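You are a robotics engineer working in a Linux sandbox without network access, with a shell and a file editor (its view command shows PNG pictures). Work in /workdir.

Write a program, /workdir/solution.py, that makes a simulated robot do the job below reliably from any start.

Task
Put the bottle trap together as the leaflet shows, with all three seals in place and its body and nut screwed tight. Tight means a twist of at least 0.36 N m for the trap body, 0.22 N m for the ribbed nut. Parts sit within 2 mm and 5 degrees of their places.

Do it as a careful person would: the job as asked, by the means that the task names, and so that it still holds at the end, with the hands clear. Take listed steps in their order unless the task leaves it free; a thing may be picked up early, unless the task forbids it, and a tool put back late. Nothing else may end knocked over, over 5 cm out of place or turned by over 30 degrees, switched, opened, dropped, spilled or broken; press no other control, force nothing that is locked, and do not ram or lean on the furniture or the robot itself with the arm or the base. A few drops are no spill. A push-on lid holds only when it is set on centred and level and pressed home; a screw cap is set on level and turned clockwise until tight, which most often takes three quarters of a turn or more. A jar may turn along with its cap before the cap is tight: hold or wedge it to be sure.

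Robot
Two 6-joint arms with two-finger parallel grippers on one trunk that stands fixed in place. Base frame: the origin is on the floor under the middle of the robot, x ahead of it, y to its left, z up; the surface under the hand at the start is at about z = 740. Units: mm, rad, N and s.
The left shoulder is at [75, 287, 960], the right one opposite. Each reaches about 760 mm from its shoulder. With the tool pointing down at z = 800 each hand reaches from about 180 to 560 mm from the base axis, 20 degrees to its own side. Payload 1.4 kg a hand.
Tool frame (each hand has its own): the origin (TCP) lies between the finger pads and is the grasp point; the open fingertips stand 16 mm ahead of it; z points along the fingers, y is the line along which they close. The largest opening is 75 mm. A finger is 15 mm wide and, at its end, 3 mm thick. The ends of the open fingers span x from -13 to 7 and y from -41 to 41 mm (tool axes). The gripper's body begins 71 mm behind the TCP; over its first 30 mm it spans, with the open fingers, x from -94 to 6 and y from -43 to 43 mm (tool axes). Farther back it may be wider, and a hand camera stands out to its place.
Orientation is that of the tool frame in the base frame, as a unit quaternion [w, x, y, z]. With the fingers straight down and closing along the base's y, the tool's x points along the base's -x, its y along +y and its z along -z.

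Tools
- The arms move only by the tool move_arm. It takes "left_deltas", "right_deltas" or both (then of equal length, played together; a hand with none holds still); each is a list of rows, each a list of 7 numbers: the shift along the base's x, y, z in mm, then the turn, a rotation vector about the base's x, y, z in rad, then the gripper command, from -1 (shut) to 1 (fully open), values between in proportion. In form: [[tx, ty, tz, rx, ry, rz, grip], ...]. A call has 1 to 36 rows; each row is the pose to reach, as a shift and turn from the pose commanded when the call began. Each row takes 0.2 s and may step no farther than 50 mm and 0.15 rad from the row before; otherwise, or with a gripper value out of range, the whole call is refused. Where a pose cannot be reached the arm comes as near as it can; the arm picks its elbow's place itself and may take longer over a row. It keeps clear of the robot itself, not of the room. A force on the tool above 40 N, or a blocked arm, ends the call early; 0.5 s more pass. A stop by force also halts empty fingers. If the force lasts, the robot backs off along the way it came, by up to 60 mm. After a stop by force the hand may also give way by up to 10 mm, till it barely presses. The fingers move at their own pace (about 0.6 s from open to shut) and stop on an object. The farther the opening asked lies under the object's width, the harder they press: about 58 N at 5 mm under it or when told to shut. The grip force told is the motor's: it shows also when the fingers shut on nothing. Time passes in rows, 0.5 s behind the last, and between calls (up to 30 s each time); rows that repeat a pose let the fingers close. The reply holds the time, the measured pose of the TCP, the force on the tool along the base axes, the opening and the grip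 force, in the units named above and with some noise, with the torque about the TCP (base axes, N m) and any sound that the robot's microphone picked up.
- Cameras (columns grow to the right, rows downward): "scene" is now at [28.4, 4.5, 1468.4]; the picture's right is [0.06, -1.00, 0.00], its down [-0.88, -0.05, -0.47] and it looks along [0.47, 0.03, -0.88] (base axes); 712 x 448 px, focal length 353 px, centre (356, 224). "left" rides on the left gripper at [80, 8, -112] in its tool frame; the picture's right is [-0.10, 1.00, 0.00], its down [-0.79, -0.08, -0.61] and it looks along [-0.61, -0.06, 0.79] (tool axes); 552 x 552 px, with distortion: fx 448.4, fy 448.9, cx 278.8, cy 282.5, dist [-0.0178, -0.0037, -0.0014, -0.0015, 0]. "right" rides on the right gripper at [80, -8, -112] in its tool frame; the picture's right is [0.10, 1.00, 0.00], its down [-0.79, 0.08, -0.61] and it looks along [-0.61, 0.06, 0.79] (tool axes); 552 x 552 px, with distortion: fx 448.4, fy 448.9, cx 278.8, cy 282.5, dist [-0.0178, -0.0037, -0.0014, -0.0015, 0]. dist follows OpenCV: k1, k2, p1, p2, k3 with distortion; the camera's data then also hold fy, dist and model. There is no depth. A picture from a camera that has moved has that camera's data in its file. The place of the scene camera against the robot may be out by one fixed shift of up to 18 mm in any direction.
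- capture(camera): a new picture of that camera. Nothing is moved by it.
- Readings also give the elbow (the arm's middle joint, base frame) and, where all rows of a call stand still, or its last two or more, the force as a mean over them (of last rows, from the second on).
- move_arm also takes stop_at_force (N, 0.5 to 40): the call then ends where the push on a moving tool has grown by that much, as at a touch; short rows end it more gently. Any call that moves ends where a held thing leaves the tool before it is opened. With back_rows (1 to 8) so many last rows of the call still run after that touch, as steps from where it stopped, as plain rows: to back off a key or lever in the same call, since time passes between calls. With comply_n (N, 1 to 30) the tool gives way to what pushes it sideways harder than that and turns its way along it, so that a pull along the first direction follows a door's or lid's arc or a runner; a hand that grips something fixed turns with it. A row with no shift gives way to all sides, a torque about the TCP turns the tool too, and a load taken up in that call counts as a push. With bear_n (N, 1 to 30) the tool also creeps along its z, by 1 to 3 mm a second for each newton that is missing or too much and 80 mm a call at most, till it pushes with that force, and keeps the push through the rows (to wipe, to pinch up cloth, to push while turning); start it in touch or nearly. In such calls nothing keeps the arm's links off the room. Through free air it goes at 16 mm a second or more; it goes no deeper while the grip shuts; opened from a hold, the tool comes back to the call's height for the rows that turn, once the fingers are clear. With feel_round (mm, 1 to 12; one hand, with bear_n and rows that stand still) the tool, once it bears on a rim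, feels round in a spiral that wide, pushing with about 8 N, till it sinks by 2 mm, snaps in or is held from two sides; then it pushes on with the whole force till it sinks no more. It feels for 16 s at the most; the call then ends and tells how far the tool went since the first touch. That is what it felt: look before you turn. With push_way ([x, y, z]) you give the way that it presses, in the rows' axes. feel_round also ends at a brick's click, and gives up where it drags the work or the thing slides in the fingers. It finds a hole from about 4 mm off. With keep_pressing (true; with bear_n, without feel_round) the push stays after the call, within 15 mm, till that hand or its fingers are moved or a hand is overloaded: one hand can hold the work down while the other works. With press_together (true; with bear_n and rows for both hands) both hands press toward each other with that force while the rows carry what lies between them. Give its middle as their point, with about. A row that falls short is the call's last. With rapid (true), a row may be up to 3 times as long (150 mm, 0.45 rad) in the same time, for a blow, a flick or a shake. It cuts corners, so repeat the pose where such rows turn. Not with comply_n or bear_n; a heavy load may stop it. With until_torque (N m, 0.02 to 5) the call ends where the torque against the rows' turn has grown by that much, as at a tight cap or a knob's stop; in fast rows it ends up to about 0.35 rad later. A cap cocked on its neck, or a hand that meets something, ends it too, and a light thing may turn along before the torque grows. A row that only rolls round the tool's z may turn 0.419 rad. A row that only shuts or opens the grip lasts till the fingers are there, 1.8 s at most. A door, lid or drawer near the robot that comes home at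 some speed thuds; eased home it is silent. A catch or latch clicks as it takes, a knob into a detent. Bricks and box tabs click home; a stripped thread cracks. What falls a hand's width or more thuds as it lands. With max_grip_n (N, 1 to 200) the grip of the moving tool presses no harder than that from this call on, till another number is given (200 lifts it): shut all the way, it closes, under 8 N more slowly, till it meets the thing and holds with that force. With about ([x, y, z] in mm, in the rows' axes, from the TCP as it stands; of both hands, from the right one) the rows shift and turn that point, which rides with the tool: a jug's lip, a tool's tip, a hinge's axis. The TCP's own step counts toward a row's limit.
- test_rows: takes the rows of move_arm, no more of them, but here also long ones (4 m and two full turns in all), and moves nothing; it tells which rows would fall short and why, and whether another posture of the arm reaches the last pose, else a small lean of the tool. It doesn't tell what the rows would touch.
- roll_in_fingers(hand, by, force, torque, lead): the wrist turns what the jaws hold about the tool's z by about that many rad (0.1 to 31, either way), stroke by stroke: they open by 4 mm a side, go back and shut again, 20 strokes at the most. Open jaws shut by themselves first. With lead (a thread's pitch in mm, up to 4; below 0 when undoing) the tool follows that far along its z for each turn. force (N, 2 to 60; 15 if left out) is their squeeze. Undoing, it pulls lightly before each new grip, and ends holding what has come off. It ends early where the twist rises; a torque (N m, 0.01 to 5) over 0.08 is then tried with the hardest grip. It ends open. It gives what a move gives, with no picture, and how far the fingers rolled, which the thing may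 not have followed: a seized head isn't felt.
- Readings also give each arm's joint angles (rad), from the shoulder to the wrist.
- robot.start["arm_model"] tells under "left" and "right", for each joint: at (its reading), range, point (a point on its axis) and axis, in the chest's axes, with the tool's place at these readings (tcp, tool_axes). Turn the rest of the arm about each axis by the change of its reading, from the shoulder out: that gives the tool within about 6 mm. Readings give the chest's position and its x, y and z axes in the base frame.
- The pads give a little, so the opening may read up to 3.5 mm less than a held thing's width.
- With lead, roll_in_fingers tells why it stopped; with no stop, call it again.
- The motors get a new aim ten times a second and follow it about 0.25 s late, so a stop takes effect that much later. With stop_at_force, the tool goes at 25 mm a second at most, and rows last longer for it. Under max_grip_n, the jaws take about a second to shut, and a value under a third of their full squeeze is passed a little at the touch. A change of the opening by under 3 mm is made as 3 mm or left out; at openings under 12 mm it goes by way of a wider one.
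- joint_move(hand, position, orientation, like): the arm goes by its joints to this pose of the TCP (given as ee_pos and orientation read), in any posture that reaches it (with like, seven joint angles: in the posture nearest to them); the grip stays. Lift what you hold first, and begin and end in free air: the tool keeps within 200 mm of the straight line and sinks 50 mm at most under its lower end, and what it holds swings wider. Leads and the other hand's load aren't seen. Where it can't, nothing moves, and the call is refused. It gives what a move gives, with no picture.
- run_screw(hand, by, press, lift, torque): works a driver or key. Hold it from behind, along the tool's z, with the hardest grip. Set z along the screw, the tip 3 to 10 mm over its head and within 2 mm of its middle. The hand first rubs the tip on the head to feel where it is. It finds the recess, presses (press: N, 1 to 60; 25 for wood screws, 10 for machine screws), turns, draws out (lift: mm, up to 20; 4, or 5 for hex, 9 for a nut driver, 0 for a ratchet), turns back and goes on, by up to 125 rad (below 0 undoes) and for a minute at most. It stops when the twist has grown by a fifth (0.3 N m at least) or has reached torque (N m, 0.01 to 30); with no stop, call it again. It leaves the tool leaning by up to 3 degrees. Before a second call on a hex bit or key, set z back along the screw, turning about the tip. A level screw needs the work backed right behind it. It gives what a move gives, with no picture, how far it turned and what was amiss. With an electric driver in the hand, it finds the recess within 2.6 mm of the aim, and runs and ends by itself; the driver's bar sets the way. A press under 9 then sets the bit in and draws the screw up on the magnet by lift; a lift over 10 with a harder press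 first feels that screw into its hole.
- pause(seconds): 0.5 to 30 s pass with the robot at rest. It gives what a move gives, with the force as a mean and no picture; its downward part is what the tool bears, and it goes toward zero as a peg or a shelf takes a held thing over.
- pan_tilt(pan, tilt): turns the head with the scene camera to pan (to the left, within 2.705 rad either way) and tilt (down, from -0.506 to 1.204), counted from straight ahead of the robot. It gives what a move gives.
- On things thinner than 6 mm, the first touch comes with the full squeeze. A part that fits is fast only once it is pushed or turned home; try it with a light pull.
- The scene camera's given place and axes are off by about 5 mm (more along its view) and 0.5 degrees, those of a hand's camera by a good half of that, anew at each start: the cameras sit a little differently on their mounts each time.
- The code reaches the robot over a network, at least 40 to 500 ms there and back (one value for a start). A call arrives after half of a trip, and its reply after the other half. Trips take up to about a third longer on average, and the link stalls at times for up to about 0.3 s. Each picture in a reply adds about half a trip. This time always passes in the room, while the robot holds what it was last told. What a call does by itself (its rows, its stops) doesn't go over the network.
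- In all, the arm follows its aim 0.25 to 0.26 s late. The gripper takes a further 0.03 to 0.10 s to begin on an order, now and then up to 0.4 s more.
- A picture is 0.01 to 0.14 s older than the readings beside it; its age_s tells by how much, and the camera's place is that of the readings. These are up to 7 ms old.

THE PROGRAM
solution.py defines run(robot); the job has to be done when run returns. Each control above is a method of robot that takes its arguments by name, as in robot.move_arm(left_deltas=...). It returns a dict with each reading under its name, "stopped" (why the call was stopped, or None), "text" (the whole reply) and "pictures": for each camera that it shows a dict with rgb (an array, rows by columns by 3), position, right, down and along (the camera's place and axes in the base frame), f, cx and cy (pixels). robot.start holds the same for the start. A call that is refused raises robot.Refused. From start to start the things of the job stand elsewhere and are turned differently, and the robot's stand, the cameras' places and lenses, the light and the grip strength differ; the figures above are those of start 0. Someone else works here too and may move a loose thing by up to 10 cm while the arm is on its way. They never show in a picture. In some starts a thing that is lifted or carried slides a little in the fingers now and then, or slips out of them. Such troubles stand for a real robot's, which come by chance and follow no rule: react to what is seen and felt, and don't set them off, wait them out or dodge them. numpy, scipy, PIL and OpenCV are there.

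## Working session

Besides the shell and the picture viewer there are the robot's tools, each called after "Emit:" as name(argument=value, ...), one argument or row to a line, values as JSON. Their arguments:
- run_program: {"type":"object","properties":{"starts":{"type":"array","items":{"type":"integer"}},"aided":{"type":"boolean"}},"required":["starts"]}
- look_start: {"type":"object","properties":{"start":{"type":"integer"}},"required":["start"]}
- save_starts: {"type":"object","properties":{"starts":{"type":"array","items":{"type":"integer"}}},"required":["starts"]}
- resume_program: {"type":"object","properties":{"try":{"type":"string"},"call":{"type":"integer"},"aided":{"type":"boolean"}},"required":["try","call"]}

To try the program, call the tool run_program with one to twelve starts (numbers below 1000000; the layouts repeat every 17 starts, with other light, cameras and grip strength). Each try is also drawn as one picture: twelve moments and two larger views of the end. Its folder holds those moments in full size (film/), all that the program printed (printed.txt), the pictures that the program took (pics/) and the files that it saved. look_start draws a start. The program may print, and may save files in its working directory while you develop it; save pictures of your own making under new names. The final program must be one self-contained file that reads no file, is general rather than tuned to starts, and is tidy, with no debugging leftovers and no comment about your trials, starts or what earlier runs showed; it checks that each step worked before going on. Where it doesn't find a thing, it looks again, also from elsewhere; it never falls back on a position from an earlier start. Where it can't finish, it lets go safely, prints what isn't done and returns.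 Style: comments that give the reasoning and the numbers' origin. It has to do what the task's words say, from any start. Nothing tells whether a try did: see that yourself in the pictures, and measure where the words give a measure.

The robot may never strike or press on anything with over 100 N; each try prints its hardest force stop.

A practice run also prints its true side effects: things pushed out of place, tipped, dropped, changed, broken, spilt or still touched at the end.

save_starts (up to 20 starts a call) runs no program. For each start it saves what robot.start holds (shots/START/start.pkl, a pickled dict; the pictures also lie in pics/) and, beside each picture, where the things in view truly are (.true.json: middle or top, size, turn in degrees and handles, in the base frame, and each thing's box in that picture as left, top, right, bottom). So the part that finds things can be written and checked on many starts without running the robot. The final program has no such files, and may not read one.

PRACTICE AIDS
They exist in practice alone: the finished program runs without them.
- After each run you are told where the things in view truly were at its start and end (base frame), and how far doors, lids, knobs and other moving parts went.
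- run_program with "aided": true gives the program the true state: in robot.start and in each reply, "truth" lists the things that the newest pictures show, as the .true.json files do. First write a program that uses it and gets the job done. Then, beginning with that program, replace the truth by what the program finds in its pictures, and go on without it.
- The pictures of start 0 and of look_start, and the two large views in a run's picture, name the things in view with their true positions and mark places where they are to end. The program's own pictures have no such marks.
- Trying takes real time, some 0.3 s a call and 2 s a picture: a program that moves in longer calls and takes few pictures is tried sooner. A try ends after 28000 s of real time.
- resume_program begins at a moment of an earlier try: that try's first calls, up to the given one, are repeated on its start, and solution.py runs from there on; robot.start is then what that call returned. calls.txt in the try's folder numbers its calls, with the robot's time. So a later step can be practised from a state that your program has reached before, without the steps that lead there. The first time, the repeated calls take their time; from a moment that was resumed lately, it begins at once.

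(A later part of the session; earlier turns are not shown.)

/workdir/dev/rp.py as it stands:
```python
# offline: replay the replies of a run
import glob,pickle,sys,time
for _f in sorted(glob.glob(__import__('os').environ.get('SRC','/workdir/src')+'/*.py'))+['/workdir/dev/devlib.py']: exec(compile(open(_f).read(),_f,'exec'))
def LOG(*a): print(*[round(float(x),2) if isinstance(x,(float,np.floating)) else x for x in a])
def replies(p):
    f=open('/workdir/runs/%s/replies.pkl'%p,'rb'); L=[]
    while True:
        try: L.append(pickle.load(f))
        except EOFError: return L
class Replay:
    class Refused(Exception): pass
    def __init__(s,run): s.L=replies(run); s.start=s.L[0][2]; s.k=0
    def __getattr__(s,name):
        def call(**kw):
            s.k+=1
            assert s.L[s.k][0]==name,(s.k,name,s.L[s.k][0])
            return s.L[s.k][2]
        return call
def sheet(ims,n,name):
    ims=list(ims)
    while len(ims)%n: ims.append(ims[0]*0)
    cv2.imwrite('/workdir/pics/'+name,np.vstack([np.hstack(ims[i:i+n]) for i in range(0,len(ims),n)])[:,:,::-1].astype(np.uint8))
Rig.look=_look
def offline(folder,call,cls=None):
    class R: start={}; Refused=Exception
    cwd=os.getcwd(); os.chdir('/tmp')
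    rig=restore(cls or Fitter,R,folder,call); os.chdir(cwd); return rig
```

View /workdir/pics/a.png

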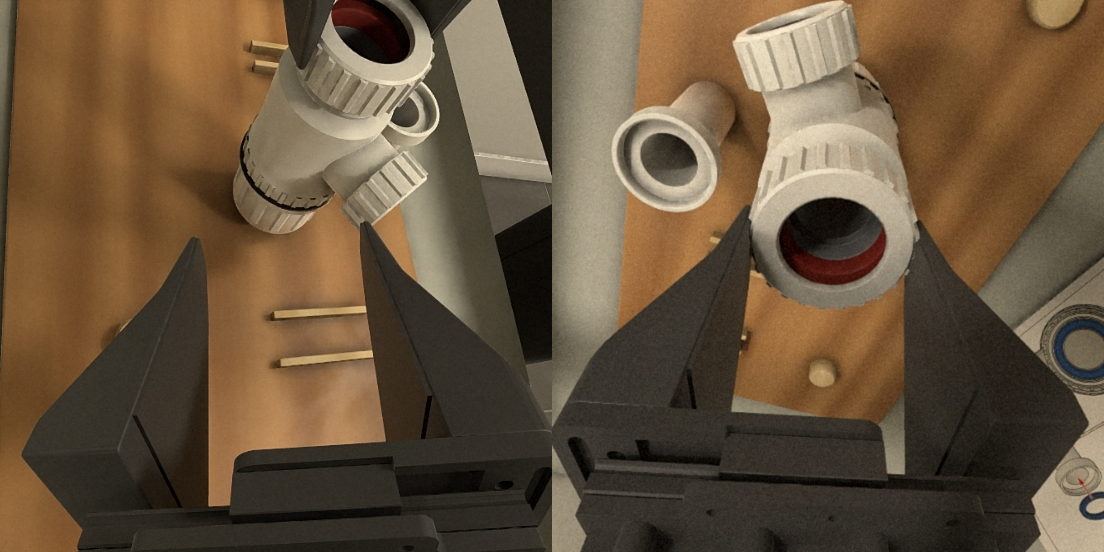

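```bash
cd /workdir; wc -l src/*; cat src/i_job.py
```

```text
    97 src/a_head.py
   226 src/b_shapes.py
   225 src/c_vision.py
    84 src/d_arm.py
   201 src/e_world.py
   286 src/f_rig.py
   265 src/g_find.py
   267 src/h_hands.py
   605 src/i_job.py
     7 src/j_run.py
  2263 total


# ---------------------------------------------------------------------------------------------------------------
# The job.

# The leaflet's steps 2 to 8, after the cup has been stood up. Heights are those of the part's middle over that of
# its base: where its lower end comes to a narrow mouth, where it rests, and where it ends when screwed down.
# The twists (N m) are those asked for plus 0.2, twice what the joints' friction can add to the reading.
Step = collections.namedtuple("Step", "base mouths rest home twist")
STEPS = {
    "seal": Step("cup", [28.2], 17.4, 17.4, None),
    "body": Step("cup", [70.0], 65.3, 59.5, 0.36 + 0.2),
    "tube": Step("body", [89.5, 73.2], -11.5, -11.5, None),
    "cone": Step("body", [44.8], 41.2, 41.2, None),
    "nut": Step("body", [54.0], 45.6, 38.4, 0.22 + 0.2),
    "pipe": Step("body", [89.0], 69.7, 69.7, None),
    "washer": Step("pipe", [43.6], 38.0, 38.0, None),
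}
PITCH = 3.0
HOLD = Grasp(-15.0, 55.5, 200, play=20)  # the cup by its ribs, against the twist


def clockwise(angles):
    return np.array([pose(rotation=turn(-Z * angle)) for angle in angles])


def height_over_cup(name):
    return 0.0 if name == "cup" else STEPS[name].home + height_over_cup(STEPS[name].base)


def lowest_held(name, tip):
    """How far down a part can be taken: to its rest, unless the fingertips come to the rim of its base before that."""
    return max(STEPS[name].rest - 1, PARTS[STEPS[name].base].half + 1.5 - tip)


class Fitter(Handler):
    def __init__(self, robot):
        super().__init__(robot)
        self.cup = self.parts["cup"]
        # Names of the parts whose threads hold, that are tight, and that have yet to be seen on their seats.
        self.caught, self.tight, self.unchecked = set(), set(), set()
        self.shaken = False

    def base(self, part):
        return self.parts[STEPS[part.name].base]

    def placing(self, part):
        """The part's pose in the axes of its base."""
        return inv(self.base(part).pose()) @ part.pose()

    def undone(self):
        return [name for name, step in STEPS.items() if self.parts[name].parent is not self.parts[step.base]
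                or name in self.unchecked or step.twist and name not in self.tight]

    def loose(self):
        """Names of the parts that lie on the assembly with nothing screwed on over them."""
        names = itertools.takewhile(lambda name: name not in self.caught, reversed(STEPS))
        return {name for name in names if self.parts[name].root() is self.cup}

    def pin(self, frame, reference, T, shifts, tilt):
        """Take in, as if measured, that the frame has about this place and axis in the reference's axes."""
        seen = coaxial(self.world.relative(frame, reference)[0], T)
        self.world.observe(frame, reference, seen, np.linalg.inv(spread_of(shifts, (tilt, tilt, 1000))))

    # -- Where to build

    def arc(self, hand, part, T, tool):
        """The tool's poses on the longest arc through which the hand can turn the part at pose T clockwise."""
        poses = T @ clockwise(np.arange(0, 4 * np.pi, 0.1)) @ tool
        able = self.ease(hand, poses, GRASPS[part.name][0].opening, [part, *self.family(self.cup)]) > 0.2
        return max(np.split(poses, np.flatnonzero(~able)), key=len)[1:]

    def due(self):
        """The parts to be fitted before the assembly is moved again, which is when one has been screwed on."""
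        names = self.undone()
        last = next((k for k, name in enumerate(names) if STEPS[name].twist), len(names))
        return [self.parts[name] for name in names[:last + 1]]

    def turn_worth(self, site):
        """How much of the wrist's 3.8 rad could be used to start the next thread with the cup at this pose."""
        part = self.due()[-1]
        if not STEPS[part.name].twist:
            return 0.0
        T = raised(site, height_over_cup(part.name) + 25)  # it is lifted after the turn
        return min(max(len(self.arc(hand, part, T, GRASPS[part.name][0].plumb)) for hand in self.hands) / 10, 3.8)

    def fetch_worth(self, site):
        """How well the parts that are due could be taken, and be fitted from there, with the cup at this pose."""
        truly, worth = (self.cup.parent, self.cup.local), 0.0
        self.cup.parent, self.cup.local = GROUND, site
        for part in self.due():
            step, here = STEPS[part.name], [part.pose()]
            low = lowest_held(part.name, GRASPS[part.name][0].tip) + 2
            if part.root() is not self.cup:
                plan, = self.plans(part, here, [raised(site, height_over_cup(step.base) + low)], step.mouths[0] + 20 - low)
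                take = plan.ease if plan.ease > 0.3 else self.plans(part, here, here, grasps=None)[0].ease
                worth += np.clip(plan.worth, 0, 0.8) + 6 * np.clip(take, 0, 0.3)
        self.cup.parent, self.cup.local = truly
        return worth

    def stand_up(self):
        """Have the cup stand, with what is on it, where there is room and the next parts can be fitted."""
        hand, here = self.holder(self.cup), inv(self.board.pose()) @ self.cup.pose()
        upright = not hand and here[2, 2] > np.cos(6 * DEG)
        if upright and (self.loose() or any(each.load for each in self.hands)):
            return self.stands()  # moving it would spill what lies loose on it, or keep a busy hand waiting
        if not hand:
            self.put_down()
        handle = hand.load if hand else self.parts[next((name for name in ("nut", "body") if name in self.caught), "cup")]
        lift = (inv(self.cup.pose()) @ handle.pose())[2, 3]
        sites = self.stops(self.cup, 24)
        if hand:
            ease = np.array([self.roll_ease(hand, T, 25)[1].max() for T in raised(sites, lift)])
        else:
            ease = np.array([plan.ease for plan in self.plans(handle, [handle.pose()], raised(sites, lift))])
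        worth = 3 * np.clip(ease, 0, 0.5) - 10 * (ease < 0.05)
        if upright and (np.abs(here[:2, 3]) < BOARD.HALF - 35).all():  # staying is a little better than any move
            sites, worth = np.r_[sites, [self.cup.pose()]], np.r_[worth, 1.8]
        # Near the robot's middle line the second hand can come to look on.
        worth += np.minimum(self.room(self.cup, sites[:, :3, 3]), 100) / 70 - np.abs(sites[:, 1, 3]) / 300
        worth += [self.turn_worth(site) for site in sites]
        best = max(np.argsort(-worth)[:6], key=lambda k: worth[k] + self.fetch_worth(sites[k]))
        self.log("site", sites[best, :3, 3], self.room(self.cup, sites[best, None, :3, 3]), best, len(ease), worth[best])
        if best < len(ease):
            target = raised(sites[best], lift)
            self.set_down(hand or self.fetch(handle, target, 25), target)
            self.unchecked |= self.loose()
        self.stands()

    def stands(self):
        """The cup is seen to stand; the board tells its height and tilt better than any picture."""
        here = inv(self.board.pose()) @ self.cup.pose()
        if here[2, 2] < np.cos(8 * DEG):
            raise Stuck("the cup does not stand")
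        floor = min((0, TABLE - BOARD_TOP), key=lambda height: abs(here[2, 3] - self.cup.shape.half - height))
        self.pin(self.cup, self.board, pose((*here[:2, 3], floor + self.cup.shape.half)), (1000, 1000, 0.4), 0.2)
        self.cup.standing = True

    # -- Putting a part on

    def watch(self, hand, target, then=(), eye=None):
        """Bring the other hand's camera to look on. A camera judges depth poorly, so it goes to stand at right
        angles to this eye, or else to the working hand's."""
        other = self.other(hand)
        side = unit(np.cross(Z, (eye or hand.eye).pose()[:3, 3] - target))
        wish, stances = [0.6 * Z + side, 0.6 * Z - side], [hand.q, *(hand.solve(T) for T in then)]
        self.travel(other, self.viewpoints(other, target, (255, 290, 330, 380), wish, stances), first=False)

    def look_twice(self, hand, *things):
        """Look with both hands' cameras. Returns the better quality of each part."""
        views = [self.look(each.name, *things) for each in (self.other(hand), hand)]
        self.log("looks", [(thing.name, [view[thing] and round(view[thing], 2) for view in views]) for thing in things])
        return {part: max(view[part] or 0 for view in views) for part in views[0]}

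    def aimed_over(self, hand, height):
        """The tool's pose that has its part on the axis of that part's base, at this height."""
        return self.aimed(hand, self.base(hand.load).pose() @ pose(height * Z))

    def lower_end(self, part):
        """How far the part's lower end is off the axis of its base, and the standard deviation of that."""
        T, spread = self.world.expect(part, self.base(part))
        end = pose(-part.shape.half * Z)
        rate = adjoint(inv(end))[:2]
        return np.hypot(*(T @ end)[:2, 3]), np.sqrt(np.linalg.eigvalsh(rate @ spread @ rate.T)[-1])

    def align(self, hand, height):
        """Hold the part over its base at this height, centred to 0.8 mm: the closest fits have about that play.
        If the arm's scatter will not allow that, a little more has to do."""
        part, base, other = hand.load, self.base(hand.load), self.other(hand)
        for allowed in (0.8, 0.8, 0.8, 1.0, 1.2, 1.4, 1.6):
            self.jolt(base, 1, 1)
            self.jolt(part, 1, 1.5)
            seen = self.look_twice(hand, base, part)
            if not any(seen[member] for member in self.family(base)):
                raise self.lose(base)
            self.log("end", part.name, *self.lower_end(part))
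            # The hand's own camera may not see the end of a long part, and one view alone errs by up to 5 mm.
            if self.lower_end(part)[1] > 0.75 and self.placing(part)[2, 3] < height + 8:
                self.watch(hand, base.pose()[:3, 3] + base.shape.half * Z, [self.aimed_over(hand, self.lowest(hand))], other.eye)
                self.look(other.name, base, part)
                self.log("second", part.name, *self.lower_end(part), (other.eye.pose() - base.pose())[:3, 3])
            T = self.placing(part)
            self.log("align", part.name, T[:3, 3], (T @ [0, 0, -part.shape.half, 1])[:2], T[:2, 2] / DEG)
            if seen[part] and self.lower_end(part)[0] < allowed and T[2, 3] < height + 2 and T[2, 2] > np.cos(1.5 * DEG):
                return
            if seen[part]:
                self.settle(hand, self.aimed_over(hand, height), 0.6)
        raise Stuck("the %s could not be centred" % part.name)

    def lower(self, hand, height):
        """Take the part down to this height. Tells whether it got there; on a rim the soft arm just lags behind."""
        self.glide(hand, self.aimed_over(hand, height), speed=30, free=False)
        self.log("lower", hand.load.name, height, self.placing(hand.load)[:3, 3], hand.force)
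        return self.placing(hand.load)[2, 3] < height + 4

    def rock(self, hand, height, radius, degrees):
        """Aimed 4 mm under this height, the part's end goes three times round a circle, leaning outward."""
        part, a = hand.load, np.arange(1, 25) * np.pi / 4
        ways = np.c_[np.cos(a), np.sin(a), 0 * a] * np.minimum(np.minimum(a, 2 * (a[-1] - a)) / 4, 1)[:, None]
        end = self.base(part).pose() @ pose((height - 4 - part.shape.half) * Z)
        poses = [end @ pose(radius * way, turn(degrees * DEG * np.cross(Z, way))) @ pose(part.shape.half * Z) for way in ways]
        self.drive({hand: hand.solve(np.array([self.aimed(hand, T) for T in poses]))})

    def wiggle(self, hand, mouth):
        """Feel for the mouth on whose rim the part stands, and tell whether it went in."""
        part = hand.load
        self.rock(hand, mouth, 2, 3)
        self.jolt(self.base(part), 2, 1)
        self.look_twice(hand, self.base(part), part)
        self.log("wiggle", part.name, mouth, self.placing(part)[:3, 3])
        return self.placing(part)[2, 3] < mouth - 2

    def lowest(self, hand):
        """How far down the part can be taken, as it sits in the fingers."""
        corners = np.array([(x, y * hand.opening / 2, 16) for x in (-7, 7) for y in (-1, 1)])
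        return lowest_held(hand.load.name, moved(inv(hand.load.pose()) @ hand.pose(), corners)[:, 2].min())

    def insert(self, hand):
        """Bring the part through each mouth and as far down as the fingers can go."""
        name, mouths = hand.load.name, STEPS[hand.load.name].mouths
        if self.lowest(hand) > mouths[0]:  # a ring that has to fall all the way
            return self.align(hand, self.lowest(hand) + 0.5)
        for mouth in mouths:
            for _ in range(3):
                self.align(hand, mouth + 4.5)
                if self.lower(hand, max(mouth - 8, self.lowest(hand))) or self.wiggle(hand, mouth):
                    break
                self.glide(hand, self.aimed_over(hand, mouth + 4.5), speed=30)
            else:
                raise Stuck("the %s does not go in" % name)
        if self.placing(hand.load)[2, 3] > self.lowest(hand) + 4 and not self.lower(hand, self.lowest(hand)):
            raise Stuck("the %s does not go down" % name)

    def put_on(self, part):
        base, low = self.base(part), lowest_held(part.name, GRASPS[part.name][0].tip) + 2
        rise = STEPS[part.name].mouths[0] + 20 - low
        hand = self.holder(part) or self.fetch(part, raised(base.pose(), low), rise)
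        T = self.carry(hand, raised(base.pose(), low), rise)
        self.watch(hand, base.pose()[:3, 3] + base.shape.half * Z, [T, T @ STANDOFF])
        try:
            self.insert(hand)
        except Stuck:
            if hand.holds():
                self.glide(hand, self.aimed_over(hand, low + rise), speed=30)
            raise
        self.leave(hand)
        self.check_seat(hand, part)

    def leave(self, hand):
        """Let go of the part on its base and draw back. A ring can stay wedged on the finger that was in it, and is
        then put back and pried off against its base."""
        part, base = hand.load, self.base(hand.load)
        on_finger = pose(8 * np.sign(part.local[1, 3]) * Y) @ part.local
        self.unclasp(hand, hand.width + 16)
        for _ in range(3):
            self.deposit(part)
            self.glide(hand, hand.pose() @ STANDOFF)
            if not GRASPS[part.name][0].wall:
                return
            fit = match(self.picture(hand.name), part.shape, inv(hand.eye.local) @ on_finger, spread_of(1, 3))
            self.log("clings", part.name, fit.quality)
            if fit.quality < 0.5:
                return
            hand.load = part
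            part.reset(hand, hand.eye.local @ fit.pose, spread_of(1, 2))
            self.unchecked.discard(part.name)
            self.jolt(base, 5, 0)  # it may have been dragged along
< truncated lines 280-328 >
...(self.base(part), seat, spread_of((0.4, 0.4, 0.5), (0.7, 0.7, 3)))
        self.unchecked.clear()  # what lies under it is in place too

    def stroke(self, part):
        """Press shut fingertips on the side of a cocked ring that hangs on the rim, and draw it off: outward for the
        seal, which goes round its neck, and inward for the others. Returns the hand that did it."""
        base, T, wall = self.base(part), self.placing(part), GRASPS[part.name][0].wall
        outward = 1 if part.name == "seal" else -1
        high = base.pose()[:3, :2] @ unit(-wall * T[:2, 2] - outward * T[:2, 3])
        axis = part.pose()[:3, 2]
        top = part.pose()[:3, 3] + wall * unit(high - (high @ axis) * axis) + part.shape.half * Z
        tilts = np.arange(-45, 46, 15) * DEG
        poses = np.array([pose(top) @ ROLLS @ pose(rotation=DOWN @ turn(Y * tilt)) @ pose((7 * np.sign(tilt), 0, -16))
                          for tilt in tilts])
        liking = 0.3 * np.abs(poses[..., :3, 1] @ high) - 0.2 * np.abs(tilts)[:, None]  # narrow side to the rim
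        options = []
        for hand in self.hands:
            ease = self.access(hand, raised(poses, 5), (0, 0), 25, [part], not hand.load)
            worth = np.where(ease > 0, ease + liking, -1)
            options.append((worth.max(), hand, poses.reshape(-1, 4, 4)[worth.argmax()]))
        worth, hand, T = max(options, key=lambda option: option[0])
        self.log("stroke", part.name, hand.name, worth, high, T[:3, 1], T[:3, 2])
        hand.grip, tool = -1.0 if worth > 0 else hand.grip, inv(part.pose()) @ T
        if worth <= 0 or not self.travel(hand, [hand.solve(T @ STANDOFF)], [T]):
            raise Stuck("the %s lies askew and out of reach" % part.name)
        self.watch(hand, top, [T, raised(T, 40)])
        for height in (20, 6):
            self.jolt(part, 1, 1)
            self.look_twice(hand, base, part)
            self.settle(hand, raised(part.pose() @ tool, height), 1.0)
        pressed = raised(part.pose() @ tool, -3)  # about 1 N
        self.glide(hand, pressed, speed=30, free=False)
        self.glide(hand, pose(5 * outward * high) @ pressed, speed=30, free=False)
        self.glide(hand, raised(hand.pose(), 40))
        return hand

    # -- Screwing

    def start_thread(self, part):
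        """Turn the part by one stroke while leaning on it. The light cup turns along, but by less, so that the thread
        catches; then all can be lifted by it."""
        grasp = GRASPS[part.name][0]
        arcs = {hand: self.arc(hand, part, part.pose(), grasp.plumb) for hand in self.hands}
        hand = max(self.hands, key=lambda hand: len(arcs[hand]) + 0.005 * hand.side * part.pose()[1, 3])
        if len(arcs[hand]) < 15:
            raise Stuck("no hand can turn the " + part.name)
        self.close_in(hand, part, grasp, inv(part.pose()) @ arcs[hand][0], arcs[hand][::8])
        self.clasp(hand, part, grasp, 200)
        stood = self.cup.pose()
        self.pass_to(part, hand)
        q = hand.solve(stood @ clockwise(0.1 * np.arange(len(arcs[hand]))) @ inv(stood) @ hand.pose())
        q = q[hand.kin.leeway(q) > 0.02]
        # The joints are springs: each is aimed as far beyond as its share of 7 N takes.
        aims = q - 7e-3 * hand.kin.jacobian(q)[:, 2] / hand.STIFFNESS
        self.drive({hand: np.vstack([(hand.aim + aims[0]) / 2, aims[0], aims])})
        self.relax(hand)
        self.glide(hand, raised(hand.pose(), 25))
        self.watch(hand, stood[:3, 3] + 40 * Z)
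        picture = self.picture(self.other(hand).name)
        self.measure(picture, self.board)
        view = inv(picture.eye.pose())
        places = [view @ self.cup.pose(), view @ stood]
        fit = max((match(picture, self.cup.shape, T, spread_of(2, 2), self.blockers(view, self.cup)) for T in places),
                  key=lambda fit: fit.quality)
        came, stayed = (np.linalg.norm((fit.pose - T)[:3, 3]) for T in places)
        self.log("lifted", part.name, len(arcs[hand]), fit.quality, came, stayed)
        if stayed < came and fit.quality > 0.35:
            part.hang(hand, 0)
            self.cup.reset(GROUND, stood, spread_of((3, 3, 1), (0.3, 0.3, 10)))
        else:
            self.caught.add(part.name)
            part.doubt(spread_of((0, 0, 1.5), 0))
        if part.name == "nut":
            self.find_outlet([picture, self.picture(hand.name)])

    def find_outlet(self, pictures):
        """The body has turned along with the nut by an unknown angle."""
        body, spread = self.parts["body"], spread_of(1.5, (2, 2, 6))
        views = [(picture, inv(picture.eye.pose())) for picture in pictures]
        scores = [sum(Fit(picture, body.shape, view @ T, view @ T, spread, self.blockers(view, body)).quality
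                      for picture, view in views) for T in body.pose() @ ROLLS]
        self.log("outlet", np.array(scores) * 10)
        body.local = body.local @ ROLLS[np.argmax(scores)]
        body.doubt(spread_of(0, (0, 0, 8)))

    def present(self, hand):
        """Hold the assembly aslant before the chest, and take its cup with the other hand."""
        part, other = hand.load, self.other(hand)
        tool = inv(self.cup.pose()) @ hand.pose()
        options = []
        for x, y, z, lean, way in itertools.product((380, 420), (40, 80), (910, 940), (50, 65), (120, 135)):
            T = pose((x, -hand.side * y, z), turn(Z * hand.side * way * DEG) @ turn(Y * lean * DEG))
            arc, ease = self.arc(hand, part, T, tool), self.access(other, T @ HOLD.level, HOLD.span, 0, self.family(part))
            if len(arc):
                leeway = min(hand.kin.leeway(hand.solve(arc[len(arc) // 2])), other.kin.leeway(other.solve(T @ HOLD.level[ease.argmax()])))
                options.append((min(len(arc) / 38, 1) + ease.max() + leeway, arc[0], T @ HOLD.level))
        _, T, holds = max(options, key=lambda option: option[0])
        if not self.travel(hand, [hand.solve(T)]):
            raise Stuck("no way to hold the trap up")
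        holds = self.cup.pose() @ HOLD.level
        ease = self.access(other, holds, HOLD.span, 0, self.family(part)) + np.minimum(other.kin.leeway(other.solve(holds)), 0.6)
        self.log("station", _, self.cup.pose()[:3, 3], self.cup.pose()[:3, 2], ease.max())
        self.close_in(other, self.cup, HOLD, HOLD.level[ease.argmax()])
        self.clasp(other, self.cup, HOLD, HOLD.force)
        self.pass_to(self.cup, other)

    def roll_path(self, hand, T, axis, way):
        """Joint angles at every 0.02 rad while the tool turns from pose T about the axis, as far as the wrist goes."""
        q = hand.solve(axis @ clockwise(way * 0.02 * np.arange(300)) @ inv(axis) @ T)
        return q[:20 + np.argmax(hand.kin.leeway(q[20:]) < 0.05)]

    def regrip(self, hand, part):
        """Turn the open hand back and take the part again."""
        grasp = GRASPS[part.name][0]
        self.jolt(part, 1, 1.5)
        self.look_twice(hand, self.cup, part)
        path = self.roll_path(hand, coaxial(hand.pose(), part.pose() @ grasp.plumb), part.pose(), -1)
        self.follow({hand: np.vstack([hand.q, path[::4]])})
        self.clasp(hand, part, grasp, 200)

    def wind(self, hand, part):
        """Turn the part till its twist is reached or the wrist is at its end, and tell which. It runs on till the
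        torque rises, and is then tightened in steps, reading the twist at both wrists."""
        axis, wanted = part.pose(), STEPS[part.name].twist
        path = self.roll_path(hand, hand.pose(), axis, 1)
        k, twist = 0, 0.0
        while twist < wanted and k < len(path) - 1:
            if twist < 0.15 and k < len(path) - 6:
                self.drive({hand: path[k + 5::5]}, until_torque=0.2)
                k = np.abs(path[:, 5] - hand.q[5]).argmin()
            # Thread and arms together give way by a radian for 1.6 to 2.5 N m.
            k = min(k + int(np.clip((wanted - twist) / 2.5 / 0.02, 1, 6)), len(path) - 1)
            self.drive({hand: path[[k, k]]})
            twist = (hand.moment - self.other(hand).moment) @ axis[:3, 2] / 2
            self.log("wind", k * 0.02 / DEG, twist, hand.moment @ axis[:3, 2])
        turned = abs(hand.q[5] - path[0, 5])
        part.local = part.local @ pose(-PITCH * turned / (2 * np.pi) * Z, turn(-Z * turned))
        part.doubt(spread_of((0, 0, 0.3), (0, 0, 4)))
        return twist >= wanted

    def tighten(self, part):
        if not any(hand.load is self.cup for hand in self.hands):
            self.present(self.holder(part))
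        hand, keeper = sorted(self.hands, key=lambda hand: hand.load is self.cup)
        for _ in range(8):  # about four strokes are needed
            if not hand.load:
                self.regrip(hand, part)
            if self.wind(hand, part):
                break
            self.unclasp(hand, GRASPS[part.name][0].opening)
        else:
            raise Stuck("the %s does not get tight" % part.name)
        self.relax(hand)
        self.hand_over(keeper)
        # A thread that has been started askew gets tight early.
        self.log("tight", part.name, part.local[:3, 3])
        home = coaxial(part.local, pose(STEPS[part.name].home * Z))
        part.reset(part.parent, home, spread_of((0.3, 0.3, 1.5), (0.3, 0.3, 6)))
        self.look_twice(hand, self.cup, part)
        self.log("home", part.name, part.local[:3, 3])
        if part.local[2, 3] > (home[2, 3] + STEPS[part.name].rest) / 2:
            raise Stuck("the %s binds before it is home" % part.name)
        self.pin(part, part.parent, home, 0.3, 0.3)
        self.tight.add(part.name)

    def hand_over(self, keeper):
        """Leave the assembly to the hand that turned it."""
        self.unclasp(keeper, HOLD.opening)
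        self.pass_to(self.cup, self.other(keeper))
        self.glide(keeper, keeper.pose() @ STANDOFF)

    # -- The whole

    def take_stock(self):
        """After a mishap: see what the hands still hold. What slipped out over its base may have fallen into place."""
        self.take_reply(self.robot.pause(seconds=1))
        dropped = {hand: hand.load for hand in self.hands if hand.load and not hand.holds()}
        for hand in dropped:
            hand.load = None
        for part in dropped.values():
            if self.holder(part):
                self.pass_to(part, self.holder(part))
            elif part.root() is not self.cup and self.over_seat(part):
                self.deposit(part)
            else:
                self.lose(part)
        for hand, part in dropped.items():
            self.fingers(hand, GRASPS[part.name][0].opening)

    def over_seat(self, part):
        """The tube cannot be seen on its seat, so it only counts once it is in the mouth."""
        T = self.placing(part)
        return np.hypot(*T[:2, 3]) < 10 and T[2, 3] < STEPS[part.name].mouths[0] + 25 * (part.name != "tube")

    def audit(self):
        """A part that two pictures in a row should have shown, and did not, has been moved."""
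        for part in self.parts.values():
            if part.misses > 1 and part.known:
                self.log("audit", part.name)
                part.misses = 0
                if part.name in self.loose():
                    self.unchecked.add(part.name)
                else:
                    self.lose(part)

    def recover(self, lost):
        """Find the parts that have not been seen yet, else the first of the lost ones."""
        new, body = [part for part in lost if part.lost_at is None], self.parts["body"]
        if new:
            return self.find(new)
        self.find([body if lost[0] is body.root() else lost[0]], lost[0].lost_at)  # the body hides the cup under it
        if lost[0] is self.cup:
            self.unchecked |= self.loose()

    def advance(self):
        """Do the first thing that is still to do."""
        self.audit()
        part = self.parts[self.undone()[0]]
        lost = [other for other in self.parts.values() if other is other.root() and not other.known]
        if not self.leaflet.known:
            self.begin()
        elif lost:
            self.recover(lost)
        elif self.unchecked:
            top = self.parts[max(self.unchecked, key=list(STEPS).index)]
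            self.check_seat(self.look_on(top), top)
        elif part.name in self.caught and self.holder(part):
            self.tighten(part)
        elif not self.cup.standing:
            self.stand_up()
        elif part.parent is self.base(part):
            self.start_thread(part)
        else:
            self.put_on(part)

    def put_down(self):
        """Put down whatever is held."""
        for hand in self.hands:
            if hand.load is self.cup and self.other(hand).load:
                self.hand_over(hand)
        for hand in self.hands:
            if hand.load:
                stops = self.stops(hand.load, 14, 4)
                ease = np.array([self.roll_ease(hand, T, 25)[1].max() for T in stops])
                self.set_down(hand, stops[np.argmax(np.minimum(ease, 0.1 + 0.4 * stops[:, 2, 2]))])  # standing, if it can

    def start_afresh(self):
        """Empty the hands and think again about where the cup should stand."""
        self.cup.standing = False
        self.put_down()

    def let_go(self):
        """The last resort: sink straight down till hand or load nearly touches something, and open."""
        for hand in self.hands:
            if hand.load:
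                poses = np.array([raised(hand.pose(), -depth) for depth in range(0, 300, 4)])
                q = hand.solve(poses)
                clear = (self.clearance(hand, q, cargo=self.cargo(hand)) > 0) & (hand.kin.leeway(q) > 0)
                self.glide(hand, poses[max(clear.argmin() - 1, 0)], speed=30)
                self.release(hand)

    def attempt(self, action):
        """Tells whether the action went through. After one that did not, stock is taken first."""
        try:
            if self.shaken:
                self.take_stock()
            self.shaken = False
            action()
        except (Stuck, self.robot.Refused, ValueError) as mishap:
            print("Mishap:", mishap)
            self.log("TROUBLE", repr(mishap), isinstance(mishap, ValueError) and traceback.format_exc())
            self.shaken = True
        return not self.shaken

    def finish(self):
        """Leave nothing in the hands, and take them away."""
        for part in self.parts.values():
            part.found = True  # nothing more is sought, so what is missing is taken to be where it was last
        if not (self.attempt(self.put_down) or self.attempt(self.put_down)):
            self.attempt(self.let_go)
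        self.attempt(lambda: self.park(*self.hands))

    def work(self):
        mishaps = in_a_row = 0
        while self.undone() and mishaps < 15:
            in_a_row = 0 if self.attempt(self.advance) else in_a_row + 1
            mishaps += in_a_row > 0
            if in_a_row and in_a_row % 2 == 0:
                self.attempt(self.start_afresh)
        self.finish()
```

```bash
cd /workdir; cat dev/t76.py; cat dev/redo.py; cat dev/mk.sh; cat /tmp/ed.py
```

```text
import os
os.environ['SRC']='/workdir/dev/src_038'
exec(open('/workdir/dev/redo.py').read())
paths=[]
_f=Rig.follow
def f(s,p,*a,**k):
    paths.append((s.robot.n,{h:(h.q.copy(),v) for h,v in p.items()},s.cargo(s.hands[1]).copy())); return _f(s,p,*a,**k)
Rig.follow=f
rig=redo('038_start73',250,265)
n,p,cargo=paths[-1]; h=rig.hands[1]; path=p[h][1]; pipe=rig.parts['pipe']
print(n,'pipe',pipe.pose()[:3,3],'body x',rig.parts['body'].pose()[:3,0], np.degrees(np.arctan2(*rig.parts['body'].pose()[1::-1,0])),'cup',rig.cup.pose()[:3,3])
c,r=h.balls(path,h.opening,cargo); d=pipe.shape.distance(moved(inv(pipe.pose()),c))-r
cupT=h.poses(path)@inv(h.pose())@rig.cup.pose()
for k in range(len(path)):
    j=d[k].argmin(); print(k,path[k]/DEG,'cup',cupT[k,:3,3],cupT[k,:3,2]*10,'d %.1f'%d[k,j],'cargo' if j<len(cargo) else j-len(cargo),c[k,j])
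# replay a run offline with the code that ran it, up to a call; gives `rig`
exec(open('/workdir/dev/rp.py').read())
class Halt(BaseException): pass
def redo(run,cp,upto,cls=None):
    rig=offline(run,cp,cls); L=replies(run); off=int(open(f'/workdir/runs/{run}/off').read()) if os.path.exists(f'/workdir/runs/{run}/off') else 0
    class R:
        n=cp; t=0; t0=time.time(); truth={}; Refused=Exception
        def __getattr__(s,name):
            def call(**kw):
                if s.n>=upto: raise Halt()
                s.n+=1; assert L[s.n-off][0]==name,(s.n,name,L[s.n-off][0]); return L[s.n-off][2]
            return call
    rig.robot=R()
    try:
        while True: rig.advance()
    except Halt: pass
    return rig
#!/bin/bash
# build solution.py from the sources plus an experiment
cd /workdir; cat src/*.py dev/devlib.py "$@" > solution.py; python -c "import ast;ast.parse(open('solution.py').read())"
def sub(f,a,b,n=1):
    p='/workdir/src/'+f; s=open(p).read(); assert s.count(a)==n,(f,a,s.count(a)); open(p,'w').write(s.replace(a,b))
def cut(f,a,b,new):
    p='/workdir/src/'+f; s=open(p).read(); assert s.count(a)==1,(f,a,s.count(a)); i=s.index(a); j=s.index(b,i); open(p,'w').write(s[:i]+new+s[j:])
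```

```bash
cd /workdir; sed -n 278,332p src/i_job.py; cat src/j_run.py; cat src/a_head.py
```

```text
        """Bring both cameras to the part. Returns the nearer hand."""
        target = part.pose()[:3, 3] + part.shape.half * Z
        hand = max(self.hands, key=lambda hand: hand.side * target[1])
        self.travel(hand, self.viewpoints(hand, target, (210, 260), Z - 0.6 * X))
        self.watch(hand, target)
        return hand

    def seated(self, hand, part):
        """Whether the part is seen on its seat; it may be anywhere between there and where it was left."""
        base, T, rest = self.base(part), self.placing(part), STEPS[part.name].rest
        spread = spread_of((1.5, 1.5, 1.5 + abs(T[2, 3] - rest) / 2), (4, 4, 5))
        part.reset(base, between(T, coaxial(T, pose(rest * Z)), 0.7), spread)
        part.hang(GROUND, 0)
        self.unchecked.discard(part.name)
        self.jolt(base, 1.5, 2)
        # The tube vanishes in the body, so there only a clear sight of its flange above the rim speaks against it.
        hidden = part.name == "tube"
        seen = self.look_twice(hand, base) if hidden else self.look_twice(hand, base, part)
        T = self.placing(part)
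        self.log("seat", part.name, seen[part], T[:3, 3] - rest * Z, T[:2, 2] / DEG)
        if not any(seen[member] for member in self.family(base)):
            if not seen[part]:
                self.deposit(part)
            raise self.lose(base)
        if hidden:
            return seen[part] < 0.55 or T[2, 3] < rest + 7
        if not seen[part]:
            raise self.lose(part)
        return np.linalg.norm(T[:3, 3] - rest * Z) < 3 and T[2, 2] > np.cos(6 * DEG)

    def check_seat(self, hand, part):
        """A part that is not on its seat will be picked up again, unless it is a ring that two strokes bring home."""
        strokes = 2 * (GRASPS[part.name][0].wall > 0)
        while not self.seated(hand, part):
            if not strokes or np.hypot(*self.placing(part)[:2, 3]) > 10:
                raise Stuck("the %s is not on its seat" % part.name)
            hand, strokes = self.stroke(part), strokes - 1
        seat = coaxial(self.placing(part), pose(STEPS[part.name].rest * Z))
        part.reset(self.base(part), seat, spread_of((0.4, 0.4, 0.5), (0.7, 0.7, 3)))
        self.unchecked.clear()  # what lies under it is in place too

    def stroke(self, part):
        """Press shut fingertips on the side of a cocked ring that hangs on the rim, and draw it off: outward for the
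        seal, which goes round its neck, and inward for the others. Returns the hand that did it."""
        base, T, wall = self.base(part), self.placing(part), GRASPS[part.name][0].wall
        outward = 1 if part.name == "seal" else -1
        high = base.pose()[:3, :2] @ unit(-wall * T[:2, 2] - outward * T[:2, 3])
        axis = part.pose()[:3, 2]
        top = part.pose()[:3, 3] + wall * unit(high - (high @ axis) * axis) + part.shape.half * Z
        tilts = np.arange(-45, 46, 15) * DEG
        poses = np.array([pose(top) @ ROLLS @ pose(rotation=DOWN @ turn(Y * tilt)) @ pose((7 * np.sign(tilt), 0, -16))
                          for tilt in tilts])
        liking = 0.3 * np.abs(poses[..., :3, 1] @ high) - 0.2 * np.abs(tilts)[:, None]  # narrow side to the rim
        options = []
        for hand in self.hands:


def run(robot):
    fitter = Fitter(robot)
    fitter.work()
    undone = fitter.undone()
    print("Not done: fitting the " + ", the ".join(undone) if undone else "The trap is assembled and tight.")
"""Assemble the bottle trap."""
import collections
import copy
import functools
import itertools

import cv2
import numpy as np
from scipy.spatial.transform import Rotation

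cv2.setNumThreads(1)  # the pictures are too small to gain from threads

# Units: mm, rad, N. A pose is a 4 x 4 matrix; a "nudge" is a shift and a rotation vector in its own axes.
X, Y, Z = np.eye(3)
DEG = np.pi / 180
TABLE = 740.0             # given by the task
BOARD_TOP = TABLE + 10.0  # the parts board is 10 mm thick


class Stuck(Exception):
    """A step cannot be done as planned."""


def turn(vector):
    return cv2.Rodrigues(np.asarray(vector, float))[0]


def turn_of(matrix):
    return cv2.Rodrigues(np.ascontiguousarray(matrix[:3, :3]))[0].ravel()


def pose(shift=(0, 0, 0), rotation=np.eye(3)):
    result = np.eye(4)
    result[:3, :3], result[:3, 3] = rotation, shift
    return result


def inv(T):
    return pose(-T[:3, :3].T @ T[:3, 3], T[:3, :3].T)


def nudge(d):
    return pose(d[:3], turn(d[3:]))


def gap(A, B):
    """The nudge that takes pose A to pose B."""
    D = inv(A) @ B
    return np.r_[D[:3, 3], turn_of(D)]


def between(A, B, share):
    return A @ nudge(gap(A, B) * share)


def raised(T, height):
    return pose(height * Z) @ T


def adjoint(T):
    """Carries a nudge in T's own axes over to the axes that T is given in."""
    A = np.kron(np.eye(2), T[:3, :3])
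    A[:3, 3:] = np.cross(T[:3, 3], T[:3, :3].T).T
    return A


def spread_of(shifts, degrees):
    """The covariance of a nudge with these standard deviations."""
    return np.diag(np.r_[np.broadcast_to(shifts, 3), np.broadcast_to(degrees, 3) * DEG] ** 2)


def moved(T, points):
    return points @ T[:3, :3].T + T[:3, 3]


def unit(v):
    return v / np.maximum(np.linalg.norm(v, axis=-1, keepdims=True), 1e-9)


def angle_between(a, b):
    return float(np.arccos(np.clip(unit(a) @ unit(b), -1, 1)))


def box_distance(points, low, high):
    """From points to a box; negative inside it."""
    beyond = np.maximum(low - points, points - high)
    return np.sqrt(np.sum(np.maximum(beyond, 0) ** 2, axis=-1)) + np.minimum(beyond.max(axis=-1), 0)


def swing(a, b):
    """The smallest rotation that takes direction a to direction b."""
    axis = np.cross(a, b)
    if np.linalg.norm(axis) < 1e-9 and a @ b < 0:
        axis = np.cross(a, [0.6, 0.48, 0.64])
    return turn(unit(axis) * angle_between(a, b))
```

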